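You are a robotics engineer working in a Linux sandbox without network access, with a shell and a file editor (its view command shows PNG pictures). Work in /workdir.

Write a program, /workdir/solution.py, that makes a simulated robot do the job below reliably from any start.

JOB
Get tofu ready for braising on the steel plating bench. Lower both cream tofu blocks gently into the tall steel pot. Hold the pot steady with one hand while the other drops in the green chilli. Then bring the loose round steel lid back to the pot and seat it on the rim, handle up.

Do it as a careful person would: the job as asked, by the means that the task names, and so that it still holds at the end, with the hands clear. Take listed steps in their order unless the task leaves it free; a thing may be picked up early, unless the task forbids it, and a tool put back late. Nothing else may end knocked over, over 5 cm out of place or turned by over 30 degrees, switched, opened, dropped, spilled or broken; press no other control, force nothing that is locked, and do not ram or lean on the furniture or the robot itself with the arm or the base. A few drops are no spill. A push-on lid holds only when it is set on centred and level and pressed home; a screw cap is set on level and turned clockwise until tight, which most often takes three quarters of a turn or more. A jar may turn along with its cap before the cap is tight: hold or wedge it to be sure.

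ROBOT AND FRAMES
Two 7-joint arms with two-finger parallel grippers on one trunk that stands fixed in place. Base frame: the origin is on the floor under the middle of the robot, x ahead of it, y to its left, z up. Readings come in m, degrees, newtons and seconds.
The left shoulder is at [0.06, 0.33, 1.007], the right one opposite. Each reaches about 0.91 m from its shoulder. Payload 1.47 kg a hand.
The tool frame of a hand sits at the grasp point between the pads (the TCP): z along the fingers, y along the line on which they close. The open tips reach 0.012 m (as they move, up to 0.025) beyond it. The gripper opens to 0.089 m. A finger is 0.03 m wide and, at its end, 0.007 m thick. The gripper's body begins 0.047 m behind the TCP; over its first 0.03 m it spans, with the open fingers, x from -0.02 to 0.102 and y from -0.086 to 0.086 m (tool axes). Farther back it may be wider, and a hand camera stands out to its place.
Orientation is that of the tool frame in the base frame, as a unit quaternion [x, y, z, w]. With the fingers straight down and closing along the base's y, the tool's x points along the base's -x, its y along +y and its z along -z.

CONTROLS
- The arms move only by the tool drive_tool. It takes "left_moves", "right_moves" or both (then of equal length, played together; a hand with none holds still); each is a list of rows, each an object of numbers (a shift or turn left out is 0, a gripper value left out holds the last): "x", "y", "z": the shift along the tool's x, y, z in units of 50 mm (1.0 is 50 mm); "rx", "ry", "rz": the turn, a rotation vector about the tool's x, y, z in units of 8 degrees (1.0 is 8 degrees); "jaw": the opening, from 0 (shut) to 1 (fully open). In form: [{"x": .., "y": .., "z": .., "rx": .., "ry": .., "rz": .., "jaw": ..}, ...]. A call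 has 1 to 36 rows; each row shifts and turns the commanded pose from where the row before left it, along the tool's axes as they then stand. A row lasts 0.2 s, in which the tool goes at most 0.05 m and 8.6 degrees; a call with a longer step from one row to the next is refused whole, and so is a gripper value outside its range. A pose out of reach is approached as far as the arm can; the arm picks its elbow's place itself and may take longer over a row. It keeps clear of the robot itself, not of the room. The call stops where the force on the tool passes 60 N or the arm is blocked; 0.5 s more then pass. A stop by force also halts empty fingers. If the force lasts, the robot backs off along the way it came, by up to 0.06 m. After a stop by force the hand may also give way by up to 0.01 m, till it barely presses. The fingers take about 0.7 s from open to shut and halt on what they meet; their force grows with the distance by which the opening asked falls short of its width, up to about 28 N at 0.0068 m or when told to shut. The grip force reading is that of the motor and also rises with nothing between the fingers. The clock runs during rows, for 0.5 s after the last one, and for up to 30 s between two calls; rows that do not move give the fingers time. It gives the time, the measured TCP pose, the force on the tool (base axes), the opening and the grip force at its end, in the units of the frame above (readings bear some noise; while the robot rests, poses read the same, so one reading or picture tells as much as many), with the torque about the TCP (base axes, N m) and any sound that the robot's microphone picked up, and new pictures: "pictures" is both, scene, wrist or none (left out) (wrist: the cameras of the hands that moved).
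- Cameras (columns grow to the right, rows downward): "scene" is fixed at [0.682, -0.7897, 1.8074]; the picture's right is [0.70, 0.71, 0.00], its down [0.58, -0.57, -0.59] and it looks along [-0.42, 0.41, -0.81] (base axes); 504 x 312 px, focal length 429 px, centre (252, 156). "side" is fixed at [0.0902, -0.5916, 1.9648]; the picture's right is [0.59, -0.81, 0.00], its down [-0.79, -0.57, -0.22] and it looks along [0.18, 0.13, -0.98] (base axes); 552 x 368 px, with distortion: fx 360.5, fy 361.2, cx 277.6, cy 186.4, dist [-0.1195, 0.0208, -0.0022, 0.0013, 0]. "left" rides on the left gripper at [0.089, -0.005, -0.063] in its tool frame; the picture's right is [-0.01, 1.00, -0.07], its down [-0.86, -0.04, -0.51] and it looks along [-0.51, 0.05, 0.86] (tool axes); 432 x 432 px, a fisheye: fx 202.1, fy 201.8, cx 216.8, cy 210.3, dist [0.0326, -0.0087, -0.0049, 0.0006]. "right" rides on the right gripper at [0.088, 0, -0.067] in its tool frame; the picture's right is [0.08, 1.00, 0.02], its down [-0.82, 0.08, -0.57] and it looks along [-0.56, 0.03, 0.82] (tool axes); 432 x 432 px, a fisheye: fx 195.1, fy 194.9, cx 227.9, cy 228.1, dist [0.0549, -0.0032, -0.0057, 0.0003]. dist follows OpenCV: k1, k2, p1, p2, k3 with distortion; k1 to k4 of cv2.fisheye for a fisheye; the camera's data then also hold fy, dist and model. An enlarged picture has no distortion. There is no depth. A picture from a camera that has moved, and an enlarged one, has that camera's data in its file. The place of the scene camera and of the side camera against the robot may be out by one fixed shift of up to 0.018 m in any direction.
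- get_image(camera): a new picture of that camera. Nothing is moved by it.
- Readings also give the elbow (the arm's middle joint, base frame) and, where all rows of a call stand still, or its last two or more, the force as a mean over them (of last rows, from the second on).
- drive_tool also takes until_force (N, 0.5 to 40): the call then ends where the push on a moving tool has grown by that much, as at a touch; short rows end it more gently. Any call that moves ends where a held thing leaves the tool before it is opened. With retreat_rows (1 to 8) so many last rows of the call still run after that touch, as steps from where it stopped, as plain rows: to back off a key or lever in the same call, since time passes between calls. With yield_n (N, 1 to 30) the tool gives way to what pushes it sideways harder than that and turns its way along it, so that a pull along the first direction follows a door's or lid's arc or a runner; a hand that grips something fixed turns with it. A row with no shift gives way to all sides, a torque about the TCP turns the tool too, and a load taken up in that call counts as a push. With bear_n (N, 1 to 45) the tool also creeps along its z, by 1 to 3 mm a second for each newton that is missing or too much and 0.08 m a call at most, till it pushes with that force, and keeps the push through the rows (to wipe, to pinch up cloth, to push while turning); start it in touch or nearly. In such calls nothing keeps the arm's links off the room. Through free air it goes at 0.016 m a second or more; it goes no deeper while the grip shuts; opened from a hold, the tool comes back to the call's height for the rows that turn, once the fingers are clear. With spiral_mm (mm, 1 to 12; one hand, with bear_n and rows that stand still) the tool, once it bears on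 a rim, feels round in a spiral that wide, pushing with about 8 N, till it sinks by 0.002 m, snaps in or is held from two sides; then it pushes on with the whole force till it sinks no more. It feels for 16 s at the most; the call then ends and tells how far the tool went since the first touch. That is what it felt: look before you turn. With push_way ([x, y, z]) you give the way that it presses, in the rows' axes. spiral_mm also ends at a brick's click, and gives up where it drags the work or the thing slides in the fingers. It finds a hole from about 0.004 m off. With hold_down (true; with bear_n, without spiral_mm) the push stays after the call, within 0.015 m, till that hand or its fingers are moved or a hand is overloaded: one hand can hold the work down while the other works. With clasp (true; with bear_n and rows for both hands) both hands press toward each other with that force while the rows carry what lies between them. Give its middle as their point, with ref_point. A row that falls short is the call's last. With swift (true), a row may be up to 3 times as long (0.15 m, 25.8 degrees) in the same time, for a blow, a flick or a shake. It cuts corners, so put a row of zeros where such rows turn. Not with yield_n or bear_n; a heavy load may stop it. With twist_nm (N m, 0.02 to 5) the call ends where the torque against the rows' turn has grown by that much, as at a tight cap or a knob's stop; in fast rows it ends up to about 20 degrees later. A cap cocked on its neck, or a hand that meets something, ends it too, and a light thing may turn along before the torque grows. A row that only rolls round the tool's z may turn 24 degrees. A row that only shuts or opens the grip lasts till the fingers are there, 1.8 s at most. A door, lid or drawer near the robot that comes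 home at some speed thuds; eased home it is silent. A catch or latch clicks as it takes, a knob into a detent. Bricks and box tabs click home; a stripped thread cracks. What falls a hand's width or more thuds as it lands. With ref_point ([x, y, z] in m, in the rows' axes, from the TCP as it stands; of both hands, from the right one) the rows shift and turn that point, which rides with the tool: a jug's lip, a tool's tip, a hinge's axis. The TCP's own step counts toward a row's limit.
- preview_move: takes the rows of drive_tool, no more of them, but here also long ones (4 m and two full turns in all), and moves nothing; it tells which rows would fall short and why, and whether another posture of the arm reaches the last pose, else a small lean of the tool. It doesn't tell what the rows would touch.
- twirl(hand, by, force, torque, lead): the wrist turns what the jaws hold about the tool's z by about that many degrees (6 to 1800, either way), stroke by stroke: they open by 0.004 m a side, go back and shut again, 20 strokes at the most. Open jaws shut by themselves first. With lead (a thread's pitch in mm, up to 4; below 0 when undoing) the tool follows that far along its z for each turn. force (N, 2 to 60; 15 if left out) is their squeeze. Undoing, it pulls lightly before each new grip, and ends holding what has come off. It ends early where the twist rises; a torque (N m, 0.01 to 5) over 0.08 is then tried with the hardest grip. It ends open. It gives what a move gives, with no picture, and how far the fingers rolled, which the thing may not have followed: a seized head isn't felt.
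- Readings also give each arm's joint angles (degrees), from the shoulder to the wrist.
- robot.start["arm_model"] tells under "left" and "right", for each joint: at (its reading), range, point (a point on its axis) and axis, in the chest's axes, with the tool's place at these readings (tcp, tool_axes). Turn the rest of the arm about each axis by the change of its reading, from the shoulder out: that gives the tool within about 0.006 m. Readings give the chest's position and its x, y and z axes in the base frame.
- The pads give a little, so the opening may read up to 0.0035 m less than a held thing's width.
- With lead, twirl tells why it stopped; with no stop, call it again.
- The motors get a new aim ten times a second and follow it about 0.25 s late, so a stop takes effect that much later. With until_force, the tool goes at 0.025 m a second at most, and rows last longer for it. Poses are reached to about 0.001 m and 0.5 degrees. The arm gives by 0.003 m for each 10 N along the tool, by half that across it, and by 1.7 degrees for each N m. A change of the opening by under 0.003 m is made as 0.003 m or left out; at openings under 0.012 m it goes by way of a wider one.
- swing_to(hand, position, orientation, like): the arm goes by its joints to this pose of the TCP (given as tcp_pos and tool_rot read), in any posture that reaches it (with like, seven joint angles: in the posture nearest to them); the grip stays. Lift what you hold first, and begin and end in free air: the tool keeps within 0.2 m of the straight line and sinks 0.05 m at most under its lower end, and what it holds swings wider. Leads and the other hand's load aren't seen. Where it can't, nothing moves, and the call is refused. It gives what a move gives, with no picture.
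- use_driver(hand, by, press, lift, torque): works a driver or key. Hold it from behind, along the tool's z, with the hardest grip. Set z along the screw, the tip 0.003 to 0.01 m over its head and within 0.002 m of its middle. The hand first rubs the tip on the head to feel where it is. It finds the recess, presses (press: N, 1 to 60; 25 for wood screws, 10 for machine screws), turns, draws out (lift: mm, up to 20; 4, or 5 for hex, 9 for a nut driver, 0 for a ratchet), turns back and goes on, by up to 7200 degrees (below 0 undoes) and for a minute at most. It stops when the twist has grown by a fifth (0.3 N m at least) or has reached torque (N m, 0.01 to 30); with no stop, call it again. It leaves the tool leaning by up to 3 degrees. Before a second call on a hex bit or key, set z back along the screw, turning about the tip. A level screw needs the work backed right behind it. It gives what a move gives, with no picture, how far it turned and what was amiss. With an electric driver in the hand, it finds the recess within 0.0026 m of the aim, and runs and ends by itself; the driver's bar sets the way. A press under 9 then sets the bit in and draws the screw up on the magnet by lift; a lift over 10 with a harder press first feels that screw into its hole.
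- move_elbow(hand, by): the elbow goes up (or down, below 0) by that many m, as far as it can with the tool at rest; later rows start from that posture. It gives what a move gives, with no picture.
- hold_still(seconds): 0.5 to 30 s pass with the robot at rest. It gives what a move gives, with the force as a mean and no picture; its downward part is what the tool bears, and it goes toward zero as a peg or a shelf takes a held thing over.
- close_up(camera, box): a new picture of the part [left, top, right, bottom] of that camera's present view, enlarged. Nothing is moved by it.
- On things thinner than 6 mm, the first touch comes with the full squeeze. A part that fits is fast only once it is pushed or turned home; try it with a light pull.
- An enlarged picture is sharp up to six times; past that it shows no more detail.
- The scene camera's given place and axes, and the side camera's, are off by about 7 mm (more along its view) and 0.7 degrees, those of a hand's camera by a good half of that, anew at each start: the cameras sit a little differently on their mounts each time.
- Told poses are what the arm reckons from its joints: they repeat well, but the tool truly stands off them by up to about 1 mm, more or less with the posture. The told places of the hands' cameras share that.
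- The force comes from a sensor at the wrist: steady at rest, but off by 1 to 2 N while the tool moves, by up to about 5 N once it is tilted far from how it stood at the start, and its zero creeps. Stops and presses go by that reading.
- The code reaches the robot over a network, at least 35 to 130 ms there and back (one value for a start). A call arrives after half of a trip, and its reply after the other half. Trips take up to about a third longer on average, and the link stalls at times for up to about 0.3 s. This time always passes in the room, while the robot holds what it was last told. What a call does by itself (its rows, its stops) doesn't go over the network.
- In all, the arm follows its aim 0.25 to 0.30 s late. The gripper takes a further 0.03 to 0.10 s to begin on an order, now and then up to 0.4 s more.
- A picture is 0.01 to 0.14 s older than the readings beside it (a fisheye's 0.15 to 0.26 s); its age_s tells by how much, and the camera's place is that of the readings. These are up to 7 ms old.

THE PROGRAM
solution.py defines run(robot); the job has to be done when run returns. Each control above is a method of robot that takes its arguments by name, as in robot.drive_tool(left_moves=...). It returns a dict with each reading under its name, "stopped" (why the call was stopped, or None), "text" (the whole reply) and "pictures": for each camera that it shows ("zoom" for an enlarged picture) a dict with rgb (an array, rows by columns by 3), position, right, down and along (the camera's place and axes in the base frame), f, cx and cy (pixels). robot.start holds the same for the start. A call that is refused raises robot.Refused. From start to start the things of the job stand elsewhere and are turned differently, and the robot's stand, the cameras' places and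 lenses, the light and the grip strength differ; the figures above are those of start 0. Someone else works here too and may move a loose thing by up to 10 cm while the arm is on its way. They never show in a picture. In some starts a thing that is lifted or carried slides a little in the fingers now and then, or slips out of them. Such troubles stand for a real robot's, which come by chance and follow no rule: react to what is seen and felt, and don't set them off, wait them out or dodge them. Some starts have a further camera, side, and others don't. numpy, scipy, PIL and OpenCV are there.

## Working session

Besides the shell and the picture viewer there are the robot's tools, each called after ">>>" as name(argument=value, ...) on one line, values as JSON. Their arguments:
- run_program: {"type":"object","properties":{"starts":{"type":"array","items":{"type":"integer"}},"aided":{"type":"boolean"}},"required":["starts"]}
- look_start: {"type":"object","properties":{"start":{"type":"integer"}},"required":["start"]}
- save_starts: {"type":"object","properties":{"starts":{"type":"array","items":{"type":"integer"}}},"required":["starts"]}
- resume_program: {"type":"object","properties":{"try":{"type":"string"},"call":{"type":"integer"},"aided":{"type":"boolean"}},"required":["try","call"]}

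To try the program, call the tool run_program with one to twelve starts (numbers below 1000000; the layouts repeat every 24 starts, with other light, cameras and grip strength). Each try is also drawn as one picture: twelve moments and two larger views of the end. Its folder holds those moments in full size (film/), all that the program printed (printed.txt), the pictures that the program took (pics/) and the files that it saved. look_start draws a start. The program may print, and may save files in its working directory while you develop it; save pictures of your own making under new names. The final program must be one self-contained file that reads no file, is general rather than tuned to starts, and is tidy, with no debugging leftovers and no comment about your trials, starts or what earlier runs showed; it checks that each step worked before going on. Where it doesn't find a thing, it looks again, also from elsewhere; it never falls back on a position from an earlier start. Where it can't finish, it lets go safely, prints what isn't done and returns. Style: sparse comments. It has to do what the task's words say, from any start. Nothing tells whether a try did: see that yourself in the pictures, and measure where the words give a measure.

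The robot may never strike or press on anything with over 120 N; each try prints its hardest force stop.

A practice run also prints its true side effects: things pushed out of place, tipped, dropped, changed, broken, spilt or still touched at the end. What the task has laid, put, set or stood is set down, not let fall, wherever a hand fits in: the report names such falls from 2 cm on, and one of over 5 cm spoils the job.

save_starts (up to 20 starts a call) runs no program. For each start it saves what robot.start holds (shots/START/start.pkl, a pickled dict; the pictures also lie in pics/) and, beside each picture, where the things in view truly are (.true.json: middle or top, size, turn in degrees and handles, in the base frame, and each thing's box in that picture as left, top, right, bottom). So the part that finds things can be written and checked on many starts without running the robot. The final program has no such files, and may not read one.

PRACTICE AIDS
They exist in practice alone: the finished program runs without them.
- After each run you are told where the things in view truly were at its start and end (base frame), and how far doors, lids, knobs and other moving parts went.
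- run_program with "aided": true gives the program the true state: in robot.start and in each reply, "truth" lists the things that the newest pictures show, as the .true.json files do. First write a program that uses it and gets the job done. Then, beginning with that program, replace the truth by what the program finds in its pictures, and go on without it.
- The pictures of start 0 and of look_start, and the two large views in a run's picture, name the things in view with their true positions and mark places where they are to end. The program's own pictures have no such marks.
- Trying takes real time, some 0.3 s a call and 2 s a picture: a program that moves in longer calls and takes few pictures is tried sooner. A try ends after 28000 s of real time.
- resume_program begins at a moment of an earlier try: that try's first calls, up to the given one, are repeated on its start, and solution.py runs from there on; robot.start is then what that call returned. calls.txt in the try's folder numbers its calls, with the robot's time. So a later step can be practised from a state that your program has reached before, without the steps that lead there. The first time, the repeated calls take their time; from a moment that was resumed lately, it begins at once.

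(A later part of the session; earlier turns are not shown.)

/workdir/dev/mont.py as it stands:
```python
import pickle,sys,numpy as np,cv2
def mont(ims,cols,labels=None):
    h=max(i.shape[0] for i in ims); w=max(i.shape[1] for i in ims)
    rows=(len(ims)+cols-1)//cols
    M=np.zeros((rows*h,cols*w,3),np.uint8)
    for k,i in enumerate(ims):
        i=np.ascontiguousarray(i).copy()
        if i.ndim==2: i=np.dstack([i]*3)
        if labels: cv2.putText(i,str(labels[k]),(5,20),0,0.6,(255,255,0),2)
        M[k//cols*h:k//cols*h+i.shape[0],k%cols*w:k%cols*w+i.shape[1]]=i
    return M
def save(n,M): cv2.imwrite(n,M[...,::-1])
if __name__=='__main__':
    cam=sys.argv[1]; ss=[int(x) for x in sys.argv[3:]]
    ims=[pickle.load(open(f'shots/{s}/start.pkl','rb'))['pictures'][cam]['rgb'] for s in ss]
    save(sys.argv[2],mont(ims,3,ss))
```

View /workdir/v/a.png

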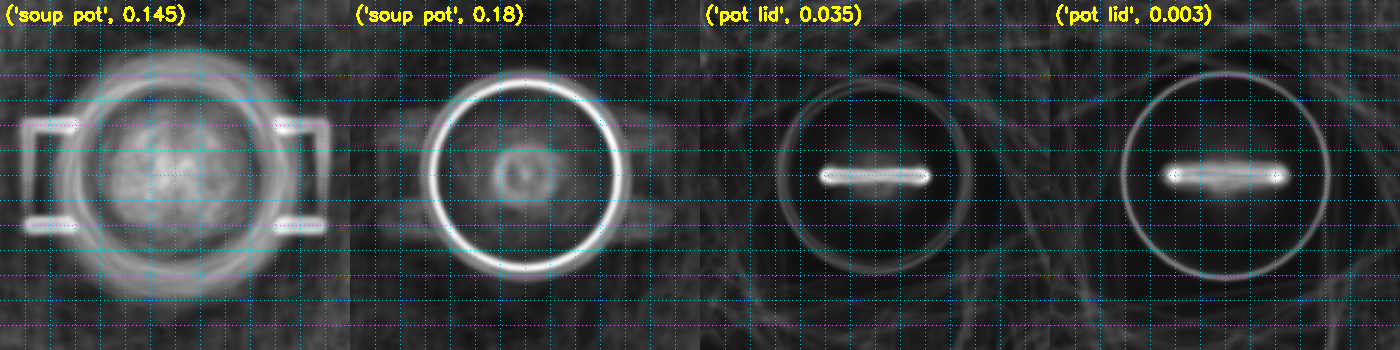

